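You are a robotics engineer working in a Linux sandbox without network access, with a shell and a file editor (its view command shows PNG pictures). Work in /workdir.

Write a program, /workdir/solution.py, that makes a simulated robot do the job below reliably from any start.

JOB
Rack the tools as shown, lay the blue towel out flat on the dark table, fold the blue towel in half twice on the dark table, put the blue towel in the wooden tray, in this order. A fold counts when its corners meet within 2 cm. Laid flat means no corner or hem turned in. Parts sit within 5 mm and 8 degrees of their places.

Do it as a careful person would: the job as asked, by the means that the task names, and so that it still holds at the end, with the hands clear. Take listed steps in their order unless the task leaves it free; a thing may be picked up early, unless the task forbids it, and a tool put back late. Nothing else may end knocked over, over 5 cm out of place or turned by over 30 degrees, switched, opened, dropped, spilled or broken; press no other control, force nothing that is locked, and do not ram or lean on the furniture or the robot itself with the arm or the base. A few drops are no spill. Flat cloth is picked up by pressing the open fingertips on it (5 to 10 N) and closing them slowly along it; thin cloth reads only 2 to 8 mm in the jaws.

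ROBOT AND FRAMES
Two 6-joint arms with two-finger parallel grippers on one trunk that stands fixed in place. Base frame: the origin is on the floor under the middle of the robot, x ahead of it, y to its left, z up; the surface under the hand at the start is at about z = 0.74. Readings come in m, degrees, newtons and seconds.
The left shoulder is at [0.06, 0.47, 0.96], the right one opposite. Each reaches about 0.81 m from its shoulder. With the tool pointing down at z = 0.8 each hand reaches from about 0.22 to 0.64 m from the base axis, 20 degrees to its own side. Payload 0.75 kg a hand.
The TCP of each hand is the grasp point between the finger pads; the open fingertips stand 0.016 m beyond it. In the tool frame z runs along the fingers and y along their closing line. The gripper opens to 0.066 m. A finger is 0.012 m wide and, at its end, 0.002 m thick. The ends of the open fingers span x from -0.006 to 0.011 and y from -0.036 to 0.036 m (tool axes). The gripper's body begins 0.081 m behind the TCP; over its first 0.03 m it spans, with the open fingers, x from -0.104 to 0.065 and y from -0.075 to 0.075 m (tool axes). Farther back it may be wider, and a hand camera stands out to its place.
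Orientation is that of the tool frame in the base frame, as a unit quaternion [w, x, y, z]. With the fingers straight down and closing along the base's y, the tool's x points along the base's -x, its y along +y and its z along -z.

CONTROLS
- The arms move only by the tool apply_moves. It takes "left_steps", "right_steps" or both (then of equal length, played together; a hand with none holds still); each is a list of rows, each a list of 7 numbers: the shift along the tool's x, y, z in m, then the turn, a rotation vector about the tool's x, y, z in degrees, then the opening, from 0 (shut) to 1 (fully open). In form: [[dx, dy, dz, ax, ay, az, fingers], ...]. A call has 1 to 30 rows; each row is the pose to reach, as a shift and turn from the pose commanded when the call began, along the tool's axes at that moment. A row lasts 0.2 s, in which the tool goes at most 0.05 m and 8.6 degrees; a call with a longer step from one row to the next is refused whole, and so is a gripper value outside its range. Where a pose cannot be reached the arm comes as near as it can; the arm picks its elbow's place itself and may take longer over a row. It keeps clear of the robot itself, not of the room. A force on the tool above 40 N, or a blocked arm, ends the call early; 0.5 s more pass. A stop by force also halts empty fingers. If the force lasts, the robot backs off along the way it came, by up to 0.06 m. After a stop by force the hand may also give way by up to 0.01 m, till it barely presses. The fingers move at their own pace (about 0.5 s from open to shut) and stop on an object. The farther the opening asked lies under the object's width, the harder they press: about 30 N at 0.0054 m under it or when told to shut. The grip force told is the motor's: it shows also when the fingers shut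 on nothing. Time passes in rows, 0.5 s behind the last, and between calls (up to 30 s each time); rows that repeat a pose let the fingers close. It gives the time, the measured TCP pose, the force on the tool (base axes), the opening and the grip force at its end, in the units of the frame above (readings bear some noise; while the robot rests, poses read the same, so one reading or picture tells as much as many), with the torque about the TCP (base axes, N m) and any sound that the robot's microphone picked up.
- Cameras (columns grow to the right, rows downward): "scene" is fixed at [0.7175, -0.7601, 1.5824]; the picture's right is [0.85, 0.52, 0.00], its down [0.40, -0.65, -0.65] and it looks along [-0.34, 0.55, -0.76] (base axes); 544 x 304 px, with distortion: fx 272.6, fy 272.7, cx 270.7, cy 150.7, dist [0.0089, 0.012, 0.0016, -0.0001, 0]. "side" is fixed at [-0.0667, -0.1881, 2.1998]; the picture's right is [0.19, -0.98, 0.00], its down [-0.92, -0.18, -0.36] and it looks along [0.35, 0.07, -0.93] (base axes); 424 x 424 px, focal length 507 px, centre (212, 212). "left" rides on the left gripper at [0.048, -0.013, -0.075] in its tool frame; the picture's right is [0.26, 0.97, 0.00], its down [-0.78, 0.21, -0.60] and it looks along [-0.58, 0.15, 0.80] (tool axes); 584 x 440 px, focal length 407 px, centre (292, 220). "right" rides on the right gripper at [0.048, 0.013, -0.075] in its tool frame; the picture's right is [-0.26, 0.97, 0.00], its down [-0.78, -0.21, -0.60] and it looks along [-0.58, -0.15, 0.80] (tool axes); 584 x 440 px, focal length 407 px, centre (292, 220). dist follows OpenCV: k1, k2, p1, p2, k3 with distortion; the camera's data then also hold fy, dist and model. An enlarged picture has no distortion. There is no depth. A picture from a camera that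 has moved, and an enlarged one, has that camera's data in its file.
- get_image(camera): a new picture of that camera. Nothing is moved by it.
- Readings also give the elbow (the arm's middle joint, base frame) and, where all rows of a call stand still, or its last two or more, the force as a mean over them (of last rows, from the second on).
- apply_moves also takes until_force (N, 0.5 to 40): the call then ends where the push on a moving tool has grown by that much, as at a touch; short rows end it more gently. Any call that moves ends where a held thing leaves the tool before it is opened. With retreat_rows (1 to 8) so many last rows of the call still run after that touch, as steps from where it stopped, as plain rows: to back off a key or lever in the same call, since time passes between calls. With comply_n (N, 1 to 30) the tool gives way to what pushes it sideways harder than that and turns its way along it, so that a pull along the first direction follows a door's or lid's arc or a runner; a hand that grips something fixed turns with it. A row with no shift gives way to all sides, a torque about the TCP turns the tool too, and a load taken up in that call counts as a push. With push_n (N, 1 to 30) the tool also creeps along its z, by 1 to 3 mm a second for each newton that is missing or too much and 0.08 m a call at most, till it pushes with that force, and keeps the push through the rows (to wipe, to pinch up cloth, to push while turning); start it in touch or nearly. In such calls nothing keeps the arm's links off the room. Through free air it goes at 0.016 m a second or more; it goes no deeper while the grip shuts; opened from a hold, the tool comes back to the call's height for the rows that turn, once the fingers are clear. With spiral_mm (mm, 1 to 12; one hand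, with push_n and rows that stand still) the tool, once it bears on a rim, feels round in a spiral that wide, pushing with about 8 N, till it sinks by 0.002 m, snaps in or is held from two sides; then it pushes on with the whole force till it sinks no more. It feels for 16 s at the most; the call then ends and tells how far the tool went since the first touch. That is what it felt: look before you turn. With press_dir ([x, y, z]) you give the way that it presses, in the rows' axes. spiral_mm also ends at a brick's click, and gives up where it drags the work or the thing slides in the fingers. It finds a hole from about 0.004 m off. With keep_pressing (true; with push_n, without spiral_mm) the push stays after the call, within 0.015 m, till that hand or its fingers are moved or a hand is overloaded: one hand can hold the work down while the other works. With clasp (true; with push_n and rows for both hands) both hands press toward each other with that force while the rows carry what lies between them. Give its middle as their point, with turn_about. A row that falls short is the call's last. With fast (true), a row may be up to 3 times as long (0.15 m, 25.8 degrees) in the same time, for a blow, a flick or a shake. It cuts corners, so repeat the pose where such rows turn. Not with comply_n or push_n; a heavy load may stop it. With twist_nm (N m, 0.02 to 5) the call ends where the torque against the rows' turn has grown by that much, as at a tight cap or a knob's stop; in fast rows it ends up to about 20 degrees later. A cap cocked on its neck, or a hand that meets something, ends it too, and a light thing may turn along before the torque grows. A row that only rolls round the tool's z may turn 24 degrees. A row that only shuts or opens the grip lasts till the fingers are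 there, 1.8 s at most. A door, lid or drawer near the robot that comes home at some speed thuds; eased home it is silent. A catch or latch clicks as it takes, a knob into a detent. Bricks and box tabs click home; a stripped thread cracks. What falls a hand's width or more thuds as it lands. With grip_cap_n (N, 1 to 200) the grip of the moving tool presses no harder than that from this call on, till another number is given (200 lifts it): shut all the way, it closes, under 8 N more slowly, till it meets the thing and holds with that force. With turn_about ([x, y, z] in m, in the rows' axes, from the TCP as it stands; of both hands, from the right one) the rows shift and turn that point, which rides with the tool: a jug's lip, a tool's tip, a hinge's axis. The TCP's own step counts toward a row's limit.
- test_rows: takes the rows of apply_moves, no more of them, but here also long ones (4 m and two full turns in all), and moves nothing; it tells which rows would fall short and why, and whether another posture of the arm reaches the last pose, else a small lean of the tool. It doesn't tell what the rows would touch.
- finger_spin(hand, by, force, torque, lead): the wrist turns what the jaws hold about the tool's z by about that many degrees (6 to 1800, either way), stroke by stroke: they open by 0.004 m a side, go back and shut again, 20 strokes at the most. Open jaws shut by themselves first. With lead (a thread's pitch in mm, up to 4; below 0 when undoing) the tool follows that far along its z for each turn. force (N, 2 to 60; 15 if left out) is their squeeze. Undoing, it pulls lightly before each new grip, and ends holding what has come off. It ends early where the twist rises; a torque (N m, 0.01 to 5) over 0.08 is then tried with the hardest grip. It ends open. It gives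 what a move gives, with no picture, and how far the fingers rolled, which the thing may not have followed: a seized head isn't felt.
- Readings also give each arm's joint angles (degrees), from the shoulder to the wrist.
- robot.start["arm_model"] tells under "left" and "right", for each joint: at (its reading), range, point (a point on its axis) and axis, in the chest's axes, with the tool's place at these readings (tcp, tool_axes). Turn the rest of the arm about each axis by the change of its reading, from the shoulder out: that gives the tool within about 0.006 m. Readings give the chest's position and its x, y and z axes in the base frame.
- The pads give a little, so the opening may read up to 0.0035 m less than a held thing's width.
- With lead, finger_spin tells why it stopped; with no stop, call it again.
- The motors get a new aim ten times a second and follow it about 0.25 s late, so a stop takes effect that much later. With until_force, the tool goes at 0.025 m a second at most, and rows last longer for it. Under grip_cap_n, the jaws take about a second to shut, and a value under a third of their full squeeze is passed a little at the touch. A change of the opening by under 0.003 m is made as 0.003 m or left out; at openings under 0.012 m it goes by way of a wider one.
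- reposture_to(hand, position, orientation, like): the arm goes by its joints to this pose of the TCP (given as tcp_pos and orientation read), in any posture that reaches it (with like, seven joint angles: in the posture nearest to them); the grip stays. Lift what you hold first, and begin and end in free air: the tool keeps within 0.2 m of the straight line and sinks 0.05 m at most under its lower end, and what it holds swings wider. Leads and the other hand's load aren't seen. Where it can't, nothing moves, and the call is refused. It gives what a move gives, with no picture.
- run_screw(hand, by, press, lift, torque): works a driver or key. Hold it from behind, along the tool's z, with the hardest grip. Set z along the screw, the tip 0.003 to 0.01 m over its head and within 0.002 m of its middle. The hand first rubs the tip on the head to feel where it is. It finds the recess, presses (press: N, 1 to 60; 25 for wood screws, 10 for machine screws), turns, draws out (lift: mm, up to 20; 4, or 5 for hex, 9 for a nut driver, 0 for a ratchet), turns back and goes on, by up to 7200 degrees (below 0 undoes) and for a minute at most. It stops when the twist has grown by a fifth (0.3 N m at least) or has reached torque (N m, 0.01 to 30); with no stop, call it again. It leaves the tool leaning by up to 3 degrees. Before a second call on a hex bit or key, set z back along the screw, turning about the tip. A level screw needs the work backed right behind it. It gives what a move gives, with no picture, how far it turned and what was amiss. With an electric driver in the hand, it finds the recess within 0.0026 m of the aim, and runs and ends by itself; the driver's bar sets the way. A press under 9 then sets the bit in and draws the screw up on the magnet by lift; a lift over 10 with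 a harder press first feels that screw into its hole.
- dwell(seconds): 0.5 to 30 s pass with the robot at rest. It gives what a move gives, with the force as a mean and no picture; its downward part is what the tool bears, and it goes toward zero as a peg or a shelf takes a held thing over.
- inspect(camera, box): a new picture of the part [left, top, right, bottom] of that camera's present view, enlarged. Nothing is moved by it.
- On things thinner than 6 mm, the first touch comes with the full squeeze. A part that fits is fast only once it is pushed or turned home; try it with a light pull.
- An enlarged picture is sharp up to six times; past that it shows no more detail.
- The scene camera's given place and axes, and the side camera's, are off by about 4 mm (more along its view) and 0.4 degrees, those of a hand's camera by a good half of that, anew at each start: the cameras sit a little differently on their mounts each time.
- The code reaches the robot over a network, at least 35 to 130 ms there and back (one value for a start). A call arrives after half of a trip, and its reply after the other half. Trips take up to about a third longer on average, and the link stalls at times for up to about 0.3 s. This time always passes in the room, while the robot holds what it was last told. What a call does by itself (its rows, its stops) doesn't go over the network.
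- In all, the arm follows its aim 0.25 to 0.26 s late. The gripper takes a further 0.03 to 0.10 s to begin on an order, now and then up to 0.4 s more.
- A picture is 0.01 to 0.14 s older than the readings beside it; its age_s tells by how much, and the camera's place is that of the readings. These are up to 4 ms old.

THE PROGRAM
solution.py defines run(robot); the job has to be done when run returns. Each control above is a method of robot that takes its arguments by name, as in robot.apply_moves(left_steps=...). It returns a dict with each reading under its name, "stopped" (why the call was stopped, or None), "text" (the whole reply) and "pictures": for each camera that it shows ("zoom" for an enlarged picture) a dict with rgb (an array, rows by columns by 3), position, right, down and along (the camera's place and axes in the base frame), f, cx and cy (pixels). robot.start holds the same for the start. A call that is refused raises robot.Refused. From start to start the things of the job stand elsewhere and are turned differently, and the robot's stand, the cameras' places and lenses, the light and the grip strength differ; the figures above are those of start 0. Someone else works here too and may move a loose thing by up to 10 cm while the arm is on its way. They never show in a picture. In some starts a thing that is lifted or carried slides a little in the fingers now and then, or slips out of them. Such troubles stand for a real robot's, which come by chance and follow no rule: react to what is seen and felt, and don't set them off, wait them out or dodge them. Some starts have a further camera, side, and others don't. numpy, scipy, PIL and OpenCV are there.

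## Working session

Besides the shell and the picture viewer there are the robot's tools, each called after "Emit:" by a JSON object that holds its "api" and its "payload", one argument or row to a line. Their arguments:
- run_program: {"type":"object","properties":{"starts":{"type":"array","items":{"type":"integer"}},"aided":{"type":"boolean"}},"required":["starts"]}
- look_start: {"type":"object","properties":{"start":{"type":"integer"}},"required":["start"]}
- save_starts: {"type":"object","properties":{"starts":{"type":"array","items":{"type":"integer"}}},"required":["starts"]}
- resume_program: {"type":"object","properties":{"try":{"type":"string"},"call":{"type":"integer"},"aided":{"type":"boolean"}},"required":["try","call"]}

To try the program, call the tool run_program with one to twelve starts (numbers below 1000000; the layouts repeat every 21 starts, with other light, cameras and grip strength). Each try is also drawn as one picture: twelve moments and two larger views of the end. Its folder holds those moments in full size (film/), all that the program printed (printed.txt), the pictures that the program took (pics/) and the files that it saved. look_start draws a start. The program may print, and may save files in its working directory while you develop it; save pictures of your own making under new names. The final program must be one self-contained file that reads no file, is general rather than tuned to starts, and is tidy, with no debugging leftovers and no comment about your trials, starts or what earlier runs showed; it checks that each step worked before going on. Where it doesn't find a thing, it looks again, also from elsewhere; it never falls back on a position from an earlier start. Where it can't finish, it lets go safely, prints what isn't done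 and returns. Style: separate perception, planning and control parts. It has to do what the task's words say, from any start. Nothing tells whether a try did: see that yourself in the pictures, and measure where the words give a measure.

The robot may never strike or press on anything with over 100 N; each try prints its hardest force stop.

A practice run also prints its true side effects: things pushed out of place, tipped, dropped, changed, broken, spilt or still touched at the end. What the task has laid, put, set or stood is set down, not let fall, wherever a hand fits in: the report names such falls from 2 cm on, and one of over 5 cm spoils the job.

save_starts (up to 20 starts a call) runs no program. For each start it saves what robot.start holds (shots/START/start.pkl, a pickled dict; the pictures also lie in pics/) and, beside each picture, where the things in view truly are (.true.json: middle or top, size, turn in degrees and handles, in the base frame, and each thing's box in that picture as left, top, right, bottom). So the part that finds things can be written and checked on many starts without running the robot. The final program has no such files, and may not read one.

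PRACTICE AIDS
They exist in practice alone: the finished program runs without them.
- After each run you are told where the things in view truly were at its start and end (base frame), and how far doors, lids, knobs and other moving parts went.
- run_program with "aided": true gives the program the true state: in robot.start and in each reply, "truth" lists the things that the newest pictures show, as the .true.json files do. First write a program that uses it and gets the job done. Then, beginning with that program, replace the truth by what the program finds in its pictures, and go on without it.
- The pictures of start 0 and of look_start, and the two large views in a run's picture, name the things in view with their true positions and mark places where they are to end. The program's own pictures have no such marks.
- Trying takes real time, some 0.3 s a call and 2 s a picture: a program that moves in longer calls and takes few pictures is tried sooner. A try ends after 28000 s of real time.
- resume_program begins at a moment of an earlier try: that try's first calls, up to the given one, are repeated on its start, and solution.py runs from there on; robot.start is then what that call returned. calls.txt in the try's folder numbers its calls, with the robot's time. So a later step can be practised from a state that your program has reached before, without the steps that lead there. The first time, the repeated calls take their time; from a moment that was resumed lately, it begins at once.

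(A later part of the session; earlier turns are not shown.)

```bash
cd /workdir; wc -l src/*.py solution.py; cat exp/j1.py; cat tools/build.sh; cat src/z_job.py
```

```text
   302 src/a_geometry.py
   224 src/b_views.py
   117 src/c_things.py
   190 src/d_thing_sight.py
   274 src/e_towel_sight.py
   174 src/g_planning.py
   190 src/h_towel_plan.py
    96 src/i_rack_plan.py
   284 src/m_control.py
   105 src/p_survey.py
   272 src/q_rack.py
   570 src/r_towel.py
    50 src/z_job.py
  2998 solution.py
  5846 total
TMAX=1250
def main(robot):
    job=Job(robot)
    job.look_round()
    for name in PARTS:
        try: job.racking.rack(name)
        except Trouble as e:
            note('FAIL',name,e);job.clear_hands()
            if name in STACK: break
    job.body.look('scene');note('RACKED', *[seated(job.body, n) for n in PARTS])
    job.towel.fold_and_store();note('DONE')
    job.clear_hands();print(job.undone())
#!/bin/bash
cd /workdir; (echo 'import os;os.environ["OMP_NUM_THREADS"]=os.environ["OPENBLAS_NUM_THREADS"]="1"'; cat src/*.py exp/dev.py exp/dev2.py exp/dev3.py "$@") > solution.py; python3 -m py_compile solution.py
python3 tools/lint.py solution.py; echo -n 0 > exp/counter
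# ======================================================================================
# The job
# ======================================================================================

class Job:
    """The steps in their order; each begins only when the one before it is seen to hold."""

    def __init__(self, robot):
        self.body = Body(robot)
        robot.body = self.body; cv2.setNumThreads(1)  #DEV
        self.things = Things(self.body)
        self.racking, self.towel = Racking(self.body, self.things), TowelWork(self.body, self.things)

    def look_round(self):
        views = survey(self.body)
        pickle.dump({h: self.body.models[h].errors for h in HANDS}, open('/workdir/cal/%s.pkl' % hashlib_key(None), 'wb'))  #DEV
        self.racking.note_rests()
        self.towel.note_place(views)
        if "stand" in self.things.search(list(SHAPES), views):
            raise Trouble("the tool stand is not found")

    def work(self):
        self.look_round()
        for name in PARTS:
            self.racking.rack(name)
        note('RACKED', *[seated(self.body, n) for n in PARTS])  #DEV
        self.towel.fold_and_store()

    def clear_hands(self):
        """Put down whatever is still held, and take the hands away."""
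        with suppress(Slip, Trouble):
            self.racking.free_hand()
        with suppress(Slip, Trouble):
            self.towel.set_down()
        with suppress(Trouble):
            self.towel.park(*HANDS)

    def undone(self):
        return ["rack the " + name for name in PARTS if name not in self.racking.racked] + list(TOWEL_STEPS[self.towel.done:])


def run(robot):
    job = Job(robot)
    try:
        job.work()
    except Trouble as trouble:
        print("Stopped:", trouble)
    finally:
        job.clear_hands()
        print("Not done: " + "; ".join(job.undone()) if job.undone() else "The job is done.")
```

```bash
cd /workdir; cat src/r_towel.py
```

```text
# ======================================================================================
# Control: the towel
# ======================================================================================

TOWEL_SEARCH = np.array([(0.62, -0.35), (0.42, -0.10), (0.40, -0.45), (0.62, 0.0), (0.42, 0.25), (0.65, -0.60)])
TOWEL_STEPS = ("lay the towel flat", "fold it in half", "fold it in half again", "put it in the tray")
STEP_TRIES = (1, 3, 3, 7)  # how often the step after so many others may fail before the towel is spread anew
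STAGE_HEIGHTS = CLOTH_Z + np.array([0.0, 0.0, 0.001, 0.003, 0.009])  # of the towel's outline after so many of the steps


class TowelWork:
    """Spreads, folds and puts away the towel."""

    def __init__(self, body, things):
        self.body, self.arms, self.planners, self.room = body, body.arms, body.planners, body.room
        self.things = things
        self.place = TOWEL_SEARCH[0]  # where it is thought to be
        self.spot = TOWEL_SEARCH[1]  # where it is to lie flat
        self.made = self.done = 0  # how many of its steps were made, and how many were seen to hold
        self.inner = {}
        self.misses = []  # places where a pinch got no cloth
        self.rolled_pleats = 0
        self.packet_shifts = cycle((-0.005, 0.003, -0.013, 0.011, -0.001, -0.009, 0.007))

    def holds(self, hand):
        return self.arms[hand].grip == 0 and self.arms[hand].width > 0.001

    def park(self, *hands):
        goals = {}
        for hand in hands:
            model, place = self.body.models[hand], np.array([0.36, SIDE[hand] * 0.34, 1.06])
            goals[hand] = model.inverse(Pose(place, attitude(model.heading(place), 10.0)))
        self.body.travel({hand: goal for hand, goal in goals.items() if np.abs(goal - self.arms[hand].command).max() > 1.0})

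    def view_from_above(self, hand, place, distance, avoid=(), pitch=10.0):
        goal = self.planners[hand].viewpoint(at_height(place, TABLE_Z), distance, pitch, avoid=avoid)
        if goal is None:
            return None
        self.body.travel({hand: goal}, hold=2, grips={hand: MAX_OPENING})
        return self.body.look(hand)

    def view_of_place(self, target, views):
        """A view from above by the nearer hand, but rather by one that has taken few of these views."""
        hand = min(HANDS, key=lambda h: length(target - self.body.models[h].shoulder[:2]) + 0.1 * sum(v.model.hand == h for v in views))
        if length(self.arms[OTHER[hand]].pose.p[:2] - target) < 0.25:
            self.park(OTHER[hand])
        return self.view_from_above(hand, target, 0.40, [view.pose.p for view in views])

    def views_round(self, place):
        """Views of the table either side of this place, by both hands at once; else one view by the nearer hand."""
        goals = {}
        for hand in HANDS:
            spot = at_height(place + [-0.02, 0.11 * SIDE[hand]], TABLE_Z)
            if length((spot - self.body.models[hand].shoulder)[:2]) < 0.68:
                goal = self.planners[hand].viewpoint(spot, 0.45, 14.0, -20.0 * SIDE[hand], other=goals.get(OTHER[hand], False))
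                goals.update({} if goal is None else {hand: goal})
        if len(goals) < 2:
            return list(filter(None, [self.view_of_place(place, [])]))
        self.body.travel(goals, hold=2, grips=dict.fromkeys(goals, MAX_OPENING))
        return [self.body.look(hand) for hand in goals]

    def note_place(self, views):
        towel = TowelMap(views)
        if towel.found:
            self.place = towel.centre

    def first_views(self, place):
        """The folded towel is measured best in one plumb view."""
        if self.made < 3:
            return self.views_round(place)
        self.park("left")
        view = self.view_from_above("right", place, 0.42, pitch=0.0)
        return [view] if view else self.views_round(place)

    def map_towel(self):
        """Look at the towel from above till its whole outline is seen; if it is not at its last place, search the table."""
        z = STAGE_HEIGHTS[self.made]
        for place in [self.place, *TOWEL_SEARCH]:
            towel = TowelMap(self.first_views(place), z)
            if towel.found:
                break
        else:
            raise Trouble("the towel is not found")
        while len(towel.views) < 5:
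            unseen = towel.unseen_rim()
            if len(unseen) < 10 and (len(towel.views) >= 2 or self.made >= 3):
                break
            target = towel.centre if len(unseen) < 10 else (towel.centre + unseen[np.argmax(length(unseen - towel.centre))]) / 2
            view = self.view_of_place(target, towel.views)
            better = view and TowelMap(towel.views + [view], z)
            if not (better and better.found):
                break
            towel = better
        self.place = towel.centre
        note('MAP', len(towel.views), 'share %.3f misfit %.4f un %.2f' % (towel.share(), towel.misfit(towel.rectangle().size), towel.unevenness()), towel.rectangle().size, [round(c.flaw, 1) for c in towel.corners()], corners_now(self, False))  #DEV
        return towel

    def work_fingers(self, hands, openings, force, inward, **how):
        """Take the pressing fingers through these openings while the hands go so far toward their inner fingers."""
        first = self.arms[next(iter(hands))].grip
        t = (openings - first) / (openings[-1] - first + 1e-9)
        quiver = np.outer(np.arange(len(t)) % 2, np.eye(6)[5]) * 0.6 * (inward == 0)
        rows = {hand: resampled(self.arms[hand].model.straight(self.arms[hand].command, self.aim_inward(hand, inward)), t) + quiver for hand in hands}
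        self.body.play(rows, dict.fromkeys(hands, openings), **self.body.pushing(hands, force), **how)

    def inward(self, hand):
        return self.inner[hand] * unit(self.arms[hand].aim.R[:2, 1])

    def aim_inward(self, hand, distance):
        return Pose(self.arms[hand].aim.p + at_height(distance * self.inward(hand), 0.0), self.arms[hand].aim.R)

    def touch_down(self, targets, force, **how):
        """From just above the targets, press the fingertips on the cloth."""
        for height in (0.012, 0.002):
            self.body.steer({hand: raised(t, height) for hand, t in targets.items()})
        self.body.press(targets, force, 4, **how)

    def close_on_cloth(self, targets, force, anchored):
        """From just above the targets: press the open fingertips on the cloth and close them slowly along it."""
        self.touch_down(targets, force)
        for hand in targets: show(self.body, hand, 'pressed %s' % (self.arms[hand].pose.p - targets[hand].p))  #DEV
        self.work_fingers(targets, np.append(np.linspace(PINCH_OPENING, 0.0, 9)[1:], [0.0] * 3), force, anchored * PINCH_OPENING / 2, grip_cap_n=CLOTH_SQUEEZE)
        self.tighten(targets)
        note('pinched', *['%s %.1f/%.0f' % (h, self.arms[h].width * 1e3, self.arms[h].squeeze) for h in targets])  #DEV

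    def tighten(self, hands):
        """Shut again the fingers that have stopped on the cloth with too little squeeze."""
        for cap in (0.8 * CLOTH_SQUEEZE, CLOTH_SQUEEZE):
            weak = [hand for hand in hands if self.holds(hand) and self.arms[hand].squeeze < 0.5 * CLOTH_SQUEEZE]
            if weak:
                self.body.set_grips(dict.fromkeys(weak, 0.0), grip_cap_n=cap)

    def hover(self, pinches, opening=PINCH_OPENING):
        """Bring the open hands over their pinches; returns the tool poses on the cloth."""
        if pinches is None:
            note('no pinch plan')  #DEV
            raise Slip
        targets = {hand: self.body.models[hand].forward(pinch.posture) for hand, pinch in pinches.items()}
        self.inner.update({hand: pinch.inner for hand, pinch in pinches.items()})
        close = len(targets) == 2 and length(targets["left"].p - targets["right"].p) < 0.2
        for back, aside, height in [(0.02, 0.08, 0.09)] * bool(close) + [(0.0, 0.0, 0.06)]:
            self.body.travel({hand: self.body.models[hand].inverse(Pose(t.p + [-back, aside * SIDE[hand], height], t.R)) for hand, t in targets.items()},
                             hold=1, grips=dict.fromkeys(pinches, opening), gap=0.02)
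        return targets

    def pinch(self, targets, anchored=False, firmness=1.0):
        """Pinch the cloth below the hands; a hand that gets none of it tries again, with more weight on one finger."""
        self.body.settle({hand: raised(t, 0.028) for hand, t in targets.items()})
        for force, lean in ((8.0, 0.0), (10.0, 1.0), (10.0, -1.0)):
            self.close_on_cloth({hand: Pose(t.p, t.R @ turn(0, lean)) for hand, t in targets.items()}, firmness * force, anchored)
            for hand in targets: self.body.look(hand)  #DEV
            targets = {hand: t for hand, t in targets.items() if not self.holds(hand)}
            if not targets:
                return
            self.undo_pinch(targets, anchored * PINCH_OPENING / 2)
        self.misses += [t.p[:2] for t in targets.values()]
        raise Slip

    def plan(self, places, **how):
        busy = any(self.holds(hand) or self.arms[hand].fingertip[2] < TABLE_Z + 0.03 for hand in HANDS if hand not in places)
        return plan_pinches(self.planners, places, other=None if busy else False, **how)

    def pinch_tip(self, hand, tip, later_turn=0.0):
        self.pinch(self.hover(self.plan({hand: (tip.place + TIP_DEPTH * tip.inward, tip.inward, 0.0, later_turn)})))

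    def lower(self, hands, height, shift=np.zeros(2), floor=CLOTH_Z):
        """Bring the fingertips down to this height over the floor."""
        self.body.settle({hand: tool_at(at_height(self.arms[hand].fingertip[:2] + shift, floor + height), self.arms[hand].pose.R) for hand in hands})

    def undo_pinch(self, hands, outward=0.0):
        """Opened while they press and go so far outward, the fingers pull their pleat smooth again."""
        self.work_fingers(hands, np.append(np.linspace(0.012, PINCH_OPENING, 7), PINCH_OPENING), 5.0, -outward, grip_cap_n=NO_CAP)
        self.body.lift(hands, 0.04)

    def let_go(self, hands):
        """Open the fingers and draw them up."""
        self.body.set_grips(dict.fromkeys(hands, 0.025), grip_cap_n=NO_CAP)
        self.body.lift(hands, 0.09)

    def yaws(self, turned=0.0):
        return {hand: yaw_of(arm.aim.R) + turned for hand, arm in self.arms.items()}

    def carry(self, yaws, apart, stations, speed=0.15, hold=0, upright=False):
        """Lead the hands, so far apart from right to left, through these places of their middle and heights without a stop."""
        paths = {hand: self.arms[hand].command[None] for hand in yaws}
        for middle, height in stations:
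            starts = {hand: path[-1] for hand, path in paths.items()}
            places = {hand: at_height(np.add(middle, SIDE[hand] * apart / 2), CLOTH_Z + height) for hand in yaws}
            leg = carrying_paths(self.planners, starts, plan_holds(self.planners, places, yaws, starts, upright))
            paths = {hand: np.concatenate([path, leg[hand][1:]]) for hand, path in paths.items()}
        self.body.follow(paths, speed, hold)
        if not all(self.holds(hand) for hand in yaws):
            note('LOST')  #DEV
            raise Slip

    def holding(self):
        return [hand for hand in HANDS if self.holds(hand)]

    def grips(self):
        """The middle between the fingertips that hold the cloth, and the way from the right one to the left."""
        tips = np.array([self.arms[hand].fingertip[:2] for hand in self.holding()])
        return tips.mean(0), tips[0] - tips[-1]

    def hoist(self, drop, longest=0.0, turned=None, upright=False):
        """Lift the cloth till it hangs free, and draw it taut between the hands, to this span at the most."""
        yaws, (middle, apart) = {hand: self.yaws()[hand] for hand in self.holding()}, self.grips()
        for height, speed in ((0.05, 0.1), (drop + 0.09, 0.18)):
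            self.carry(yaws, apart, [(middle, height)], speed, upright=upright)
        span, gain = length(apart), np.inf
        while span < longest - 0.008 and gain > 0.016:
            self.carry(yaws, unit(apart) * min(span + 0.03, longest), [(middle, drop + 0.09)], hold=1)
            gain = length(self.grips()[1]) - span
            span += gain
            note('stretch', span, gain, longest)  #DEV
        turned = wrap(90.0 - bearing(apart)) if turned is None else turned
        return Hang({hand: yaw + turned for hand, yaw in yaws.items()}, span * direction(bearing(apart) + turned), drop, upright)

    def bring(self, hang, *stations, speed=0.12, hold=0, upright=False):
        self.carry(hang.yaws, hang.apart, stations, speed, hold, upright or hang.upright)

    def sway(self, hang, middle):
        """Swing the cloth to and fro, so that what lies on top of it falls down."""
        self.bring(hang, (middle, hang.drop + 0.09), speed=0.15)
        swing = 0.035 * np.append(np.tile([1.0, 0.0, -1.0, 0.0], 3), [0.0] * 3)
        aims = {hand: self.arms[hand].aim for hand in hang.yaws}
        self.body.play({hand: self.body.models[hand].inverse(Pose(aim.p + np.outer(swing, [1.0, 0.0, 0.0]), aim.R)) for hand, aim in aims.items()})

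    def lay_forward(self, hang, end, back=0.01, dip=0.05):
        """Let the cloth down before the table, so much farther back and so far below its top, and draw it over the edge to the end.

        It has to hang still first, since a corner that swings onto the table's top gets tucked under.
        """
        start, height = np.array([BEFORE_TABLE - back, end[1]]), min(hang.drop - dip, end[0] - BEFORE_TABLE - 0.10)
        self.bring(hang, (start + 0.025 * AHEAD, hang.drop + 0.075), speed=0.15, hold=2)
        self.bring(hang, (start, hang.drop + 0.055), speed=0.05, hold=5)
        note('hung', corners_now(self))  #DEV
        self.bring(hang, (start, height), speed=0.09)
        note('dipped', corners_now(self))  #DEV
        self.bring(hang, (end - (height + 0.025) * AHEAD, height))
        self.bring(hang, (end - 0.02 * AHEAD, 0.025), speed=0.10, upright=True)
        self.lower(hang.yaws, 0.007, 0.02 * AHEAD)
        note('down', corners_now(self), [(self.arms[h].fingertip[:2] * 1e3).round() for h in hang.yaws])  #DEV
        self.let_go(hang.yaws)

    def pin(self, corners, onward):
        """Press the fingertips on the cloth inside these far corners, from where the hands can go on by that shift."""
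        places = {hand: (corner - [0.02, 0.035 * SIDE[hand]], LEFTWARD, 0.0, 0.0, 45.0, False, onward) for hand, corner in corners.items()}
        targets = self.hover(self.plan(places), 0.02)
        self.body.settle({hand: raised(t, 0.028) for hand, t in targets.items()})
        self.touch_down(targets, 6.0, keep_pressing=True)

    def drag(self, corners):
        """Slide the pinned far corners to where they belong, and lift the hands."""
        aside = np.clip(self.spot[1] - (corners["left"][1] + corners["right"][1]) / 2, -0.03, 0.03)
        shifts = {hand: (np.clip(self.spot[0] + TOWEL_SHORT / 2 - corners[hand][0], 0.02, 0.14), aside + 0.004 * SIDE[hand]) for hand in HANDS}
< truncated lines 256-309 >
...       share, inward, _ = towel.around(rim)
        places = rim + TIP_DEPTH * inward
        cost = 12.0 * share + sum(2.0 * (length(places - miss) < 0.04) for miss in self.misses)
        cost -= sum(1.5 * (length(rim - corner.place) < 0.008) for corner in towel.corners() if corner.flaw < 1.0)
        found = self.plan({"right": (places, inward, cost)})
        if found is None:
            raise Trouble("the towel is out of reach")
        self.park("left")
        self.pinch(self.hover(found))

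    def hang_and_draw(self, tip, way):
        """Let the towel hang from the right hand, then draw it over the table's edge so that its lowest tip trails."""
        arm, none = self.arms["right"], np.zeros(2)
        shoulder, here = arm.model.shoulder[:2], arm.fingertip[:2]
        entry = tip - way * (tip[0] - BEFORE_TABLE) / way[0]
        self.carry({"right": self.yaws()["right"]}, none, [(shoulder + unit(here - shoulder) * min(length(here - shoulder), 0.58), 0.458)], 0.2)
        for station in ((entry, 0.448), (entry, 0.298), (tip + 0.06 * way, 0.298), (tip + 0.38 * way, 0.033)):
            self.carry({"right": bearing(way) + 90.0 * np.sign(self.inner["right"])}, none, [station], 0.18)
        self.lower(["right"], 0.006, 0.015 * way)

    def trailing_corner(self, target, way):
        """The far end of the towel that the right hand has drawn out, as the left hand's camera shows it."""
        views = []
        for _ in range(3):
            views.append(self.view_from_above("left", target, 0.30, [v.pose.p for v in views]))
            if views[-1] is None:
                break
            towel = TowelMap(views)
            if not towel.found:
                target = target + 0.08 * way
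                continue
            target = towel.outline[np.argmax(length(towel.outline - self.arms["right"].fingertip[:2]))]
            tip = towel.tip_near(target, 0.02)
            if tip is not None:
                return towel.corner(tip)
        raise Slip

    def hold_two_points(self, towel):
        """Draw the towel out by tip after tip till it trails by its diagonal, and take the far end with the left hand."""
        tip, way = plan_lane(self.planners, self.room)
        self.pick_heap(towel)
        for least in (0.36, 0.35, 0.30, 0.28):
            self.hang_and_draw(tip, way)
            corner = self.trailing_corner(tip + 0.03 * way, way)
            reach = length(corner.place - self.arms["right"].fingertip[:2])
            note('tip', corner, reach, corners(self.body.robot))  #DEV
            if reach > least:
                self.pinch_tip("left", corner, wrap(-90.0 - bearing(way)))
                return
            self.let_go(["right"])
            self.park("left")
            self.pinch_tip("right", corner)
        raise Slip

    def lay_doubled(self, towel):
        """Lay the towel from the ends of a diagonal, so that its other corners lie open."""
        self.hold_two_points(towel)
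        hang = self.hoist(0.21, TOWEL_DIAGONAL - 2 * TIP_DEPTH - PINCH_OPENING + 0.015)
        self.sway(hang, self.spot - 0.06 * AHEAD)
        self.lay_forward(hang, self.spot + 0.10 * AHEAD)

    def lay_by_hem(self, towel):
        """Take the best open long edge by its ends, and lay the towel down from it.

        Returns False if no such edge is within reach.
        """
        hems = [hem for hem in towel.hems_from_corners() + towel.hems_on_outline() if hem.length > 0.25]
        note('hems', [(h.length, [(e.place, e.flaw) for e in h.ends]) for h in hems])  #DEV
        for hem in sorted(hems, key=lambda h: sum(0.02 * max(end.flaw, 1.0) + 0.01 * end.place[0] for end in h.ends) - min(h.length, TOWEL_LONG - 0.015)):
            ends = dict(zip(HANDS, sorted(hem.ends, key=lambda end: -end.place[1])))
            apart = ends["left"].place - ends["right"].place
            turned = wrap(90.0 - bearing(apart))
            found = self.plan({hand: (*grip_at(end), 0.0, turned, 15.0 if end.flaw < ROUGH else 60.0) for hand, end in ends.items()}, anchored=True)
            if found is None:
                continue
            self.pinch(self.hover(found), anchored=True)
            drop = np.hypot(TOWEL_SHORT - HEM_INSET - PINCH_OPENING / 2, max(TOWEL_LONG - hem.length - 0.03, 0.0))
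            hang = self.hoist(drop, length(self.grips()[1]) + max(TOWEL_LONG - length(apart), 0.0))
            self.lay_backward(hang)
            return True
        return False

    def choose_spot(self):
        """Choose the place for the flat towel, by where the tray stands now."""
        last = self.things.poses.get("tray")
        if not self.things.sight_again("tray") and last:
            self.things.put("tray", last)
        self.spot = plan_spot(self.planners, self.room)
        note('spot', self.spot)  #DEV

    def spread(self, towel, anew):
        """Work the towel till it lies flat, or once at least if it is to be laid anew, and return its map."""
        best, stalls, pulled, allowed = 0.0, 0.0, False, 1.0
        while anew or towel.unevenness() > allowed:
            self.body.check_time()
            share, anew = towel.share(), False
            allowed += 0.025 * (share > 0.94)
            pulled = not pulled and share > 0.32 and towel.outline[:, 0].min() < TABLE_FRONT + 0.003
            with suppress(Slip, Trouble):
                if pulled:
                    self.pull_in(towel)
                else:
                    best, stalls = max(best, share), 0.0 if share > best + 0.03 else stalls + (0.4 if share > 0.92 else 1.0)
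                    if stalls >= 2:
                        self.choose_spot()
                    if not (share > 0.27 and stalls < 2 and self.lay_by_hem(towel)):
                        best, stalls = 0.0, 0.0
                        self.lay_doubled(towel)
            self.set_down()
            self.place = self.spot
            towel = self.map_towel()
        return towel

    def fold_sheet(self, towel):
        """Lift the flat towel by the ends of its middle stripe, and lay it with its halves on each other."""
        box = towel.rectangle()
        along, way = box.axes[0] * np.sign(box.axes[0][1]), box.axes[1]
        places = {hand: towel.middle_line(box.centre + SIDE[hand] * (box.size[0] / 2 - 0.025) * along, way) for hand in HANDS}
        targets = self.hover(self.plan({hand: (place, way) for hand, place in places.items()}, slack=0.0))
        bias = towel.middle_from_stripe(way) - TOP_SHORTER[0] * np.sign(way[0])
        for hand, target in targets.items():
            step = way_to_stripe([self.body.look(hand)], (target.p + target.R @ FINGERTIP)[:2], way)
            note('stripe', hand, step, bias)  #DEV
            if step is not None:
                targets[hand] = Pose(target.p + at_height((step + bias) * way, 0.0), target.R)
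        self.pinch(targets)
        gaps = [stripe_gap(self.body.look(hand)) for hand in HANDS]
        note('gaps', gaps)  #DEV
        if min(gaps) < LEAST_STRIPE_GAP - 0.002 * self.rolled_pleats:
            self.rolled_pleats += 1
            self.undo_pinch(targets)
            raise Slip
        fold = np.array([FIRST_FOLD_X, self.spot[1]])
        self.made, self.place = 2, fold - TOWEL_SHORT / 4 * AHEAD
        self.lay_forward(self.hoist((TOWEL_SHORT - PINCH_OPENING) / 2), fold - PINCH_OPENING / 2 * AHEAD)

    def take_ridge(self, far, drawn, surface):
        """Draw the far hand's pinch to that pose and close the other hand on the ridge over the surface; raise it higher for each new try."""
        near = OTHER[far]
        for lift, height in RIDGE_HEIGHTS:
            self.body.steer({far: raised(drawn, lift)}, 0.04)
            for above in (0.007, 0.0):
                self.body.steer({near: raised(surface, height + above)})
            miss(self.body, near, raised(surface, height));self.body.look(near)  #DEV
            self.body.set_grips({near: 0.0}, 6, grip_cap_n=CLOTH_SQUEEZE)
            self.tighten([near])
            self.body.look(near);note('ridge', *['%s %.1f/%.0f' % (h, a.width * 1e3, a.squeeze) for h, a in self.arms.items()], corners(self.body.robot), spread_of(self.body.robot))  #DEV
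            if RIDGE_READING[0] < self.arms[near].width < RIDGE_READING[1] and self.holds(far):
                return
            self.body.set_grips({near: PINCH_OPENING}, 3)
            self.body.lift([near], 0.012)
        raise Slip

    def fold_strip(self, towel):
        """Lift the strip by both ends of its middle line, and lay it with its halves on each other.

        Only a pinch at the closed side gets both layers. It raises a ridge across the strip, which the other hand then takes.
        """
        box = towel.rectangle()
        way, outward = box.axes[0], box.axes[1] * np.sign(box.axes[1][0])
        inside = [towel.middle_line(box.centre + side * (box.size[1] / 2 - 0.03) * outward, way) for side in (1.0, -1.0)]
        closed, opened = towel.edge_from(inside[0], outward), towel.edge_from(inside[1], -outward)
        far, draw, found = plan_ridge(self.planners, closed - FOLD_INSET * outward, opened + OPEN_INSET * outward)
        targets, near = self.hover(found), OTHER[far]
        note('edge', far, closed, opened, draw, [round(np.degrees(np.arccos(-t.R[2, 2]))) for t in targets.values()], [round(yaw_of(t.R)) for t in targets.values()])  #DEV
        targets = {hand: shifted(target, TOP_SHORTER[1] * SIDE[far] * across(outward), 0.002) for hand, target in targets.items()}
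        self.body.settle({hand: raised(target, 0.028) for hand, target in targets.items()})
        self.touch_down({near: targets[near]}, 6.0)
        surface = Pose(at_height(targets[near].p, self.arms[near].pose.p[2]), targets[near].R)
        note('surface', (surface.p - targets[near].p)[2])  #DEV
        self.body.lift([near], 0.02)
        self.body.settle({near: shifted(targets[near], -draw - 0.012 * outward, 0.028)})
        self.pinch({far: shifted(targets[far], -draw)}, firmness=1.2)
        self.take_ridge(far, targets[far], surface)
        fold = plan_packet(self.planners, self.room)
        self.made, self.place = 3, fold - TOWEL_LONG / 4 * AHEAD
        self.lay_forward(self.hoist((TOWEL_LONG - PINCH_OPENING) / 2, upright=True), fold - PINCH_OPENING / 2 * AHEAD, 0.02, 0.025)

    def take_packet(self, towel):
        """Take the middle of the second fold with all its layers. Returns the way out through it.

        The outer finger turns the fold up and goes down behind it, so that the jaws close on both faces of the packet.
        """
        box, arm = towel.rectangle(), self.arms["right"]
        outward = box.axes[0] * np.sign(box.axes[0][0])
        edge = towel.edge_from(towel.middle_line(box.centre + (box.size[0] / 2 - 0.03) * outward, across(outward)), outward)
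        edge = edge + next(self.packet_shifts) * across(outward)
        self.park("left")
        start = self.hover(plan_packet_grip(self.planners["right"], edge, outward), MAX_OPENING)["right"]
        step = way_to_edge(self.body.look("right"), edge, outward, STAGE_HEIGHTS[3]) or 0.0
        note('packet edge', edge, step, round(np.degrees(np.arccos(-start.R[2, 2]))))  #DEV
        edge, start = edge + step * outward, shifted(start, step * outward)
        self.body.settle({"right": raised(start, 0.028)})
        self.touch_down({"right": start}, 4.0)
        floor = CLOTH_Z + arm.pose.p[2] - start.p[2]
        miss(self.body, 'right', start)  #DEV
        for station in TURN_UP[1:]:
            self.body.sweep("right", packet_pose(start.R, edge, outward, floor, *station), station[2])
            if station[0] < -.025: self.body.look("right")  #DEV
        self.body.set_grips({"right": 0.0}, 3, grip_cap_n=PACKET_SQUEEZE)
        self.tighten(["right"])
        self.body.look("right");note('scooped', arm.width, arm.squeeze, corners(self.body.robot), spread_of(self.body.robot))  #DEV
        if not PACKET_READING[0] < arm.width < PACKET_READING[1]:
            raise Slip
        return outward

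    def find_tray(self):
        """The inside of the tray, from a new look at it."""
        if not self.things.sight_again("tray"):
            raise Trouble("the tray is not found")
        pose = self.things.poses["tray"]
        note('tray', told(self.body, 'tray', pose))  #DEV
        return Rectangle(pose.p[:2], pose.R[:2, :2].T, TRAY_INSIDE)

    def into_tray(self, towel):
        """Take the folded towel by its fold and draw it over the rim into the tray."""
        tray = self.find_tray()
        outward, way = self.take_packet(towel), -tray.axes[0] * np.sign(tray.axes[0][1])
        self.made, self.place = 4, tray.centre
        hang = self.hoist(TOWEL_LONG / 2 - 0.01, turned=wrap(bearing(way) - bearing(outward)), upright=True)
        stations = [(tray.centre + along * way, height) for along, height in TRAY_PATH]
        self.bring(hang, stations[0], speed=0.15, hold=4)
        note('tray', self.arms['right'].width, corners_now(self), spread_of(self.body.robot))  #DEV
        self.bring(hang, *stations[1:], speed=0.10)
        self.lower(["right"], 0.008, 0.008 * way, TABLE_Z + 0.008)
        note('tray', corners_now(self), spread_of(self.body.robot))  #DEV
        self.let_go(["right"])

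    def confirmed(self, towel, leeway):
        """How many of the steps the map shows to hold, of those that were made."""
        if self.made == 4 and towel.is_folded(2, leeway + 0.002) and towel.lies_in(self.find_tray()):
            return 4
        if self.made >= 3 and towel.is_folded(2, leeway) and abs(towel.rectangle().axes[0] @ AHEAD) > 0.8:
            return 3
        return 2 if self.made >= 2 and towel.is_folded(1, leeway) else 0

    def fold_and_store(self):
        """Do the steps in their order. If a map shows that one has gone wrong, or one fails time after time, the towel is spread anew."""
        self.choose_spot()
        leeway, failures = 0.0, 0
        while True:
            towel = self.map_towel()
            self.done, stuck = self.confirmed(towel, leeway), failures >= STEP_TRIES[self.done]
            note('STAGE', self.made, self.done, towel.rectangle().size, 'misfit %.4f' % towel.misfit(FOLDED_SIZES[1 + (self.made > 2)]), spread_of(self.body.robot))  #DEV
            if self.done == len(TOWEL_STEPS):
                return
            self.body.check_time()
            if stuck:
                self.choose_spot()
            if stuck or self.done == 0:
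                leeway, failures = leeway + 0.0007 * (self.made > 1), failures * (self.made < 2 and not stuck)
                self.made = self.done = 0
                towel, self.done = self.spread(towel, stuck), 1
                note('FLAT')  #DEV
            self.made = self.done
            try:
                (self.fold_sheet, self.fold_strip, self.into_tray)[self.done - 1](towel)
                failures = 0
            except (Slip, Trouble):
                failures += 1
            self.set_down()
```

```bash
cd /workdir; sed -n 254,312p src/r_towel.py; grep -n "check_time" -A8 src/m_control.py; grep -n "TIME_LIMIT" src/*.py
```

```text
        aside = np.clip(self.spot[1] - (corners["left"][1] + corners["right"][1]) / 2, -0.03, 0.03)
        shifts = {hand: (np.clip(self.spot[0] + TOWEL_SHORT / 2 - corners[hand][0], 0.02, 0.14), aside + 0.004 * SIDE[hand]) for hand in HANDS}
        self.body.shift({hand: shifted(arm.aim, shifts[hand]) for hand, arm in self.arms.items()}, 0.05, 1, push_n=6.0)
        note('pulled', shifts, corners_now(self))  #DEV
        self.body.lift(HANDS, 0.09)

    def pull_in(self, towel):
        """Drag the towel that hangs over the table's edge onto the table."""
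        corners = {hand: towel.outer_corner([1.0, SIDE[hand]]) for hand in HANDS}
        self.pin(corners, (self.spot[0] + TOWEL_SHORT / 2 - min(corner[0] for corner in corners.values())) * AHEAD)
        self.drag(corners)

    def lay_backward(self, hang):
        """Draw the cloth down toward the robot till the held hem hangs over the table's edge, and drag it back by its far corners.

        One hand at a time changes over, so that the towel cannot slide off.
        """
        start, free = plan_run(self.planners, self.room, self.spot[1]), hang.drop + 0.018
        end = TABLE_FRONT - (0.015 if start > 0.515 else 0.035)
        self.bring(hang, ((start, self.spot[1]), free + 0.03), speed=0.15, hold=4)
        note('hung', start, corners_now(self))  #DEV
        run = ((start - 0.03, free + 0.008), (start - 0.11, free - 0.028), (start - 0.16, free - 0.065), (end + 0.02, 0.035), (end, 0.02))
        self.bring(hang, *[((x, self.spot[1]), height) for x, height in run])
        note('edge', corners_now(self), [(self.arms[h].fingertip * 1e3).round() for h in hang.yaws])  #DEV
        corners = {}
        for hand in HANDS:
            self.let_go([hand])
            view = self.view_from_above(hand, np.array([end + free - 0.03, self.spot[1] + SIDE[hand] * 0.15]), 0.30)
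            towel = view and TowelMap([view])
            if not (towel and towel.found and towel.outline[:, 0].max() > TABLE_FRONT + 0.12):
                raise Slip
            corners[hand] = towel.outer_corner([1.0, SIDE[hand]])
            note('far', hand, corners[hand], corners_now(self, False))  #DEV
            self.pin({hand: corners[hand]}, (self.spot[0] + TOWEL_SHORT / 2 - end - free) * AHEAD)
        self.drag(corners)

    def set_down(self):
        """Put on the table whatever the hands still hold, and open them."""
        idle = [hand for hand in HANDS if not self.holds(hand)]
        for hand in idle:
            if self.arms[hand].grip == 0 or self.arms[hand].fingertip[2] < TABLE_Z + 0.03:
                self.let_go([hand])
        for hand in sorted(HANDS, key=lambda hand: -self.arms[hand].fingertip[0]):
            arm = self.arms[hand]
            if self.holding() == [hand] and (arm.fingertip[2] > TABLE_Z + 0.08 or arm.fingertip[0] < TABLE_FRONT + 0.03):
                self.park(OTHER[hand])
                with suppress(Slip, Trouble):
                    for height in (max(arm.fingertip[2] - CLOTH_Z, 0.40), 0.04):
                        self.carry({hand: self.yaws()[hand]}, np.zeros(2), [(self.spot + [0.03, 0.05 * SIDE[hand]], height)])
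            if arm.grip == 0:
                self.let_go([hand])

    def pick_heap(self, towel):
        """Pinch an outer tip of the heap with the right hand, a true corner if one shows."""
        rim = towel.outline[::6]
        share, inward, _ = towel.around(rim)
        places = rim + TIP_DEPTH * inward
        cost = 12.0 * share + sum(2.0 * (length(places - miss) < 0.04) for miss in self.misses)
        cost -= sum(1.5 * (length(rim - corner.place) < 0.008) for corner in towel.corners() if corner.flaw < 1.0)
134:    def check_time(self):
135-        if self.reply["t"] > TIME_LIMIT:
136-            raise Trouble("the work has taken too long")
137-
138-    def wait(self, seconds):
139-        self._call("dwell", seconds=seconds)
140-
141-    def play(self, rows, grips=None, **how):
142-        """Run rows of joint angles, the same number for each hand. Returns whether all of them were run."""
src/m_control.py:5:TIME_LIMIT = 2000.0  # no new attempt is begun after so many seconds
src/m_control.py:135:        if self.reply["t"] > TIME_LIMIT:
```

```bash
cd /workdir; cat src/p_survey.py; cat exp/dev.py | head -120
```

```text
# ======================================================================================
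# Control: first look round
# ======================================================================================

# Views for the calibration and the first search: spot on the table (y toward the hand's own
# side), yaw (toward that side), pitch, distance and lean.
SURVEY = (((0.46, 0.06), -55.0, 32.0, 0.42, 0.0),
          ((0.47, 0.16), -100.0, 18.0, 0.38, 10.0),
          ((0.42, 0.36), -120.0, 12.0, 0.38, -10.0),
          ((0.58, 0.26), -25.0, 28.0, 0.40, 12.0),
          ((0.38, 0.22), -20.0, 2.0, 0.34, -12.0),
          ((0.45, 0.44), 35.0, 15.0, 0.38, 0.0),
          ((0.55, 0.46), 0.0, 26.0, 0.40, -12.0),
          ((0.38, 0.50), -15.0, 10.0, 0.42, 0.0),
          ((0.38, 0.48), -85.0, 10.0, 0.42, 0.0))


def survey(body):
    """Look over the table with both hands and calibrate the arms on those views."""
    views = []
    for (x, y), yaw, pitch, distance, lean in SURVEY:
        goals = {hand: model.inverse(model.looking_at((x, SIDE[hand] * y, TABLE_Z), SIDE[hand] * yaw, pitch, distance, SIDE[hand] * lean))
                 for hand, model in body.models.items()}
        body.glide(goals, hold=2, grips=dict.fromkeys(HANDS, MAX_OPENING))
        views += [body.look(hand) for hand in HANDS]
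    calibrate(body.models, views)
    body.room.wall_y = free_width(views)
    return views


# Where on the table each thing is sought at first, as two corners, and the least fit by which it counts as seen.
TOOL_AREA = ((0.27, -0.15), (0.72, 0.66))
AREAS = dict(dict.fromkeys(SHAPES, TOOL_AREA), leaflet=((0.60, -0.20), (0.95, 0.60)), tray=((0.30, -0.65), (0.72, -0.05)))
LEAST_FIT = dict(dict.fromkeys(SHAPES, 0.5), stand=0.7, strainer=0.42, spoon=0.28)


class Things:
    """Where the rigid things are, as last seen; the room's solids follow."""

    def __init__(self, body):
        self.body, self.poses = body, {}

    def put(self, name, pose):
        self.poses[name] = pose
        self.body.room.solids[name] = solids_of(SHAPES[name], pose)

    def forget(self, name):
        self.poses.pop(name, None)
        self.body.room.solids.pop(name, None)

    def view_of(self, target, distance, pitch=15.0, avoid=(), hands=HANDS, subject=None):
        """A view from the nearer hand that can take it, or None."""
        for hand in sorted(hands, key=lambda hand: length(target - self.body.models[hand].shoulder)):
            planner = self.body.planners[hand]
            goal = planner.viewpoint(target, distance, pitch, avoid=avoid, subject=subject)
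            if goal is not None:
                self.body.travel({hand: goal}, hold=2, grips=None if len(planner.load) else {hand: MAX_OPENING})
                return self.body.look(hand)
        return None

    def seek(self, name, views, area):
        """Whether the views show the thing standing in that area; if so, its pose is noted."""
        taken = [solid for other, solids in self.body.room.solids.items() if other != name for solid in solids]
        found = find(SHAPES[name], views, *area, taken)
        note('seek', name, found and (round(found.fit, 2), found.pose.p))  #DEV
        if found is None or found.fit < LEAST_FIT[name]:
            return False
        self.put(name, found.pose)
        return True

    def search(self, names, views):
        """Find these things in the views, and look for the missing ones from further places. Returns those not found."""
        missing = [name for name in names if not self.seek(name, views, AREAS[name])]
        for pitch, along, out in product((25.0, 8.0), (0.75, 0.5, 0.25), (0.15, 0.7)):
            if not missing:
                break
            low, high = np.array(AREAS[missing[0]])
            view = self.view_of(at_height(low + (out, along) * (high - low), TABLE_Z), 0.36, pitch)
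            views = views + [view] * (view is not None)
            missing = [name for name in missing if not (view and any(self.seek(name, some, AREAS[name]) for some in ([view], views)))]
        return missing

    def sight_again(self, name):
        """Whether the thing is found by a new look: at its last place, round that, or anywhere."""
        if name not in self.poses:
            return not self.search([name], [])
        view = self.view_of(self.poses[name].p, 0.36, 10.0)
        found = view and align_standing(SHAPES[name], self.poses[name], [view], 0.003)
        note('again', name, found and round(found.fit, 2))  #DEV
        if not found or found.fit < LEAST_FIT[name]:
            return self.relocate(name, self.poses[name].p)
        self.put(name, found.pose)
        return True

    def relocate(self, name, near, height=0.0):
        """Whether a thing that is not where it was is found again: round this place at first, else anywhere."""
        self.forget(name)
        self.body.room.solids[name] = [Solid(near, TABLE_Z + max(SHAPES[name].height, height), radius=0.1 + SHAPES[name].reach)]
        views = []
        for pitch in (12.0, 28.0):
            view = self.view_of(at_height(near, TABLE_Z), 0.36, pitch, [view.pose.p for view in views])
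            views += [view] * (view is not None)
        return (bool(views) and self.seek(name, views, (near[:2] - 0.14, near[:2] + 0.14))) or not self.search([name], views)


import pickle, time, os, sys, traceback
np.set_printoptions(precision=4,suppress=True,linewidth=200)
class Spy:
    def __init__(s,robot):
        s.r=robot;s.start=robot.start;s.Refused=robot.Refused;s.truth={};s.body=None
        if robot.start.get('t',1)>0:
            z=pickle.load(open('/workdir/cal/start%s.pkl'%hashlib_key(robot),'rb')) if os.path.exists('/workdir/cal/start%s.pkl'%hashlib_key(robot)) else pickle.load(open('/workdir/shots/%s/start.pkl'%hashlib_key(robot),'rb'))
            s.start={**z,**robot.start,'pictures':z['pictures'],'arm_model':z['arm_model']}
        elif int(hashlib_key(robot))>39: pickle.dump(dict(robot.start),open('/workdir/cal/start%s.pkl'%hashlib_key(robot),'wb'))
        s.f=open('log.stream','wb');s.n=0;s.t=robot.start.get('t',0);s.rec('start',{},s.start,0)
    def rec(s,name,k,r,w):
        d=dict(r);d['pictures']={c:{a:(cv2.imencode('.png',v)[1] if a=='rgb' else v) for a,v in p.items()} for c,p in r.get('pictures',{}).items()};d['wall']=w
        if s.body: d['errors']={h:m.errors.copy() for h,m in s.body.models.items()}
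        for t in r.get('truth') or []: s.truth[t['name']+('T' if 'top' in t else '')]=t
        s.t=r.get('t',s.t)
        pickle.dump((name,k,d),s.f);s.f.flush()
    def __getattr__(s,name):
        def f(**k):
            if s.t>globals().get('TMAX',1e9): raise SystemExit('time cap')
            t=time.time();r=getattr(s.r,name)(**k);s.n+=1;s.rec(name,k,r,time.time()-t)
            ex={a:b for a,b in r.items() if not a.startswith(('left_','right_','chest','truth','text','pictures','taken','stops so','stopped in')) and 'joints allow' not in a and a!='t' and b}
            if ex: note('   !',ex)
            return r
        return f
_F=None;SPY=None
def note(*a):
    global _F
    if _F is None: _F=open('o.txt','w')
    print(f'[{SPY.n} {SPY.t:.0f}s]' if SPY else '',*a,file=_F,flush=True)
def show(b,h,tag=''):
    a=b.arms[h];note(tag,h,'pos',(a.pose.p*1e3).round(1),'lag',((a.pose.p-a.aim.p)*1e3).round(1),'F',a.force.round(1),'w',a.width,b.reply[h+'_finger_force'])
def run(robot):
    global SPY
    SPY=Spy(robot);t=time.time();c=time.process_time()
    try: main(SPY)
    except SystemExit as e: note(e)
    except BaseException: note(traceback.format_exc());print(traceback.format_exc()[-200:])
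    print('wall %.0f cpu %.0f'%(time.time()-t,time.process_time()-c))
def boot(robot):
    b=Body(robot);robot.body=b;cv2.setNumThreads(1)
    f='/workdir/cal/%s.pkl'%hashlib_key(robot)
    if robot.start['t']>0:
        for h,e in pickle.load(open(f,'rb')).items(): b.models[h].errors=e
        for h in HANDS:
            b.arms[h].command_known=False
            if b.arms[h].width<.015: b.arms[h].grip=0
        return b,None
    if os.path.exists(f) and not globals().get('SURVEY_ALWAYS'):
        for h,e in pickle.load(open(f,'rb')).items(): b.models[h].errors=e
        return b,None
    views=survey(b);note('matches',*[b.models[h].errors.round(3) for h in HANDS])
    pickle.dump({h:b.models[h].errors for h in HANDS},open(f,'wb'))
    return b,views
def hashlib_key(robot): return os.path.basename(os.getcwd()).split('start')[1].split('_')[0]
```

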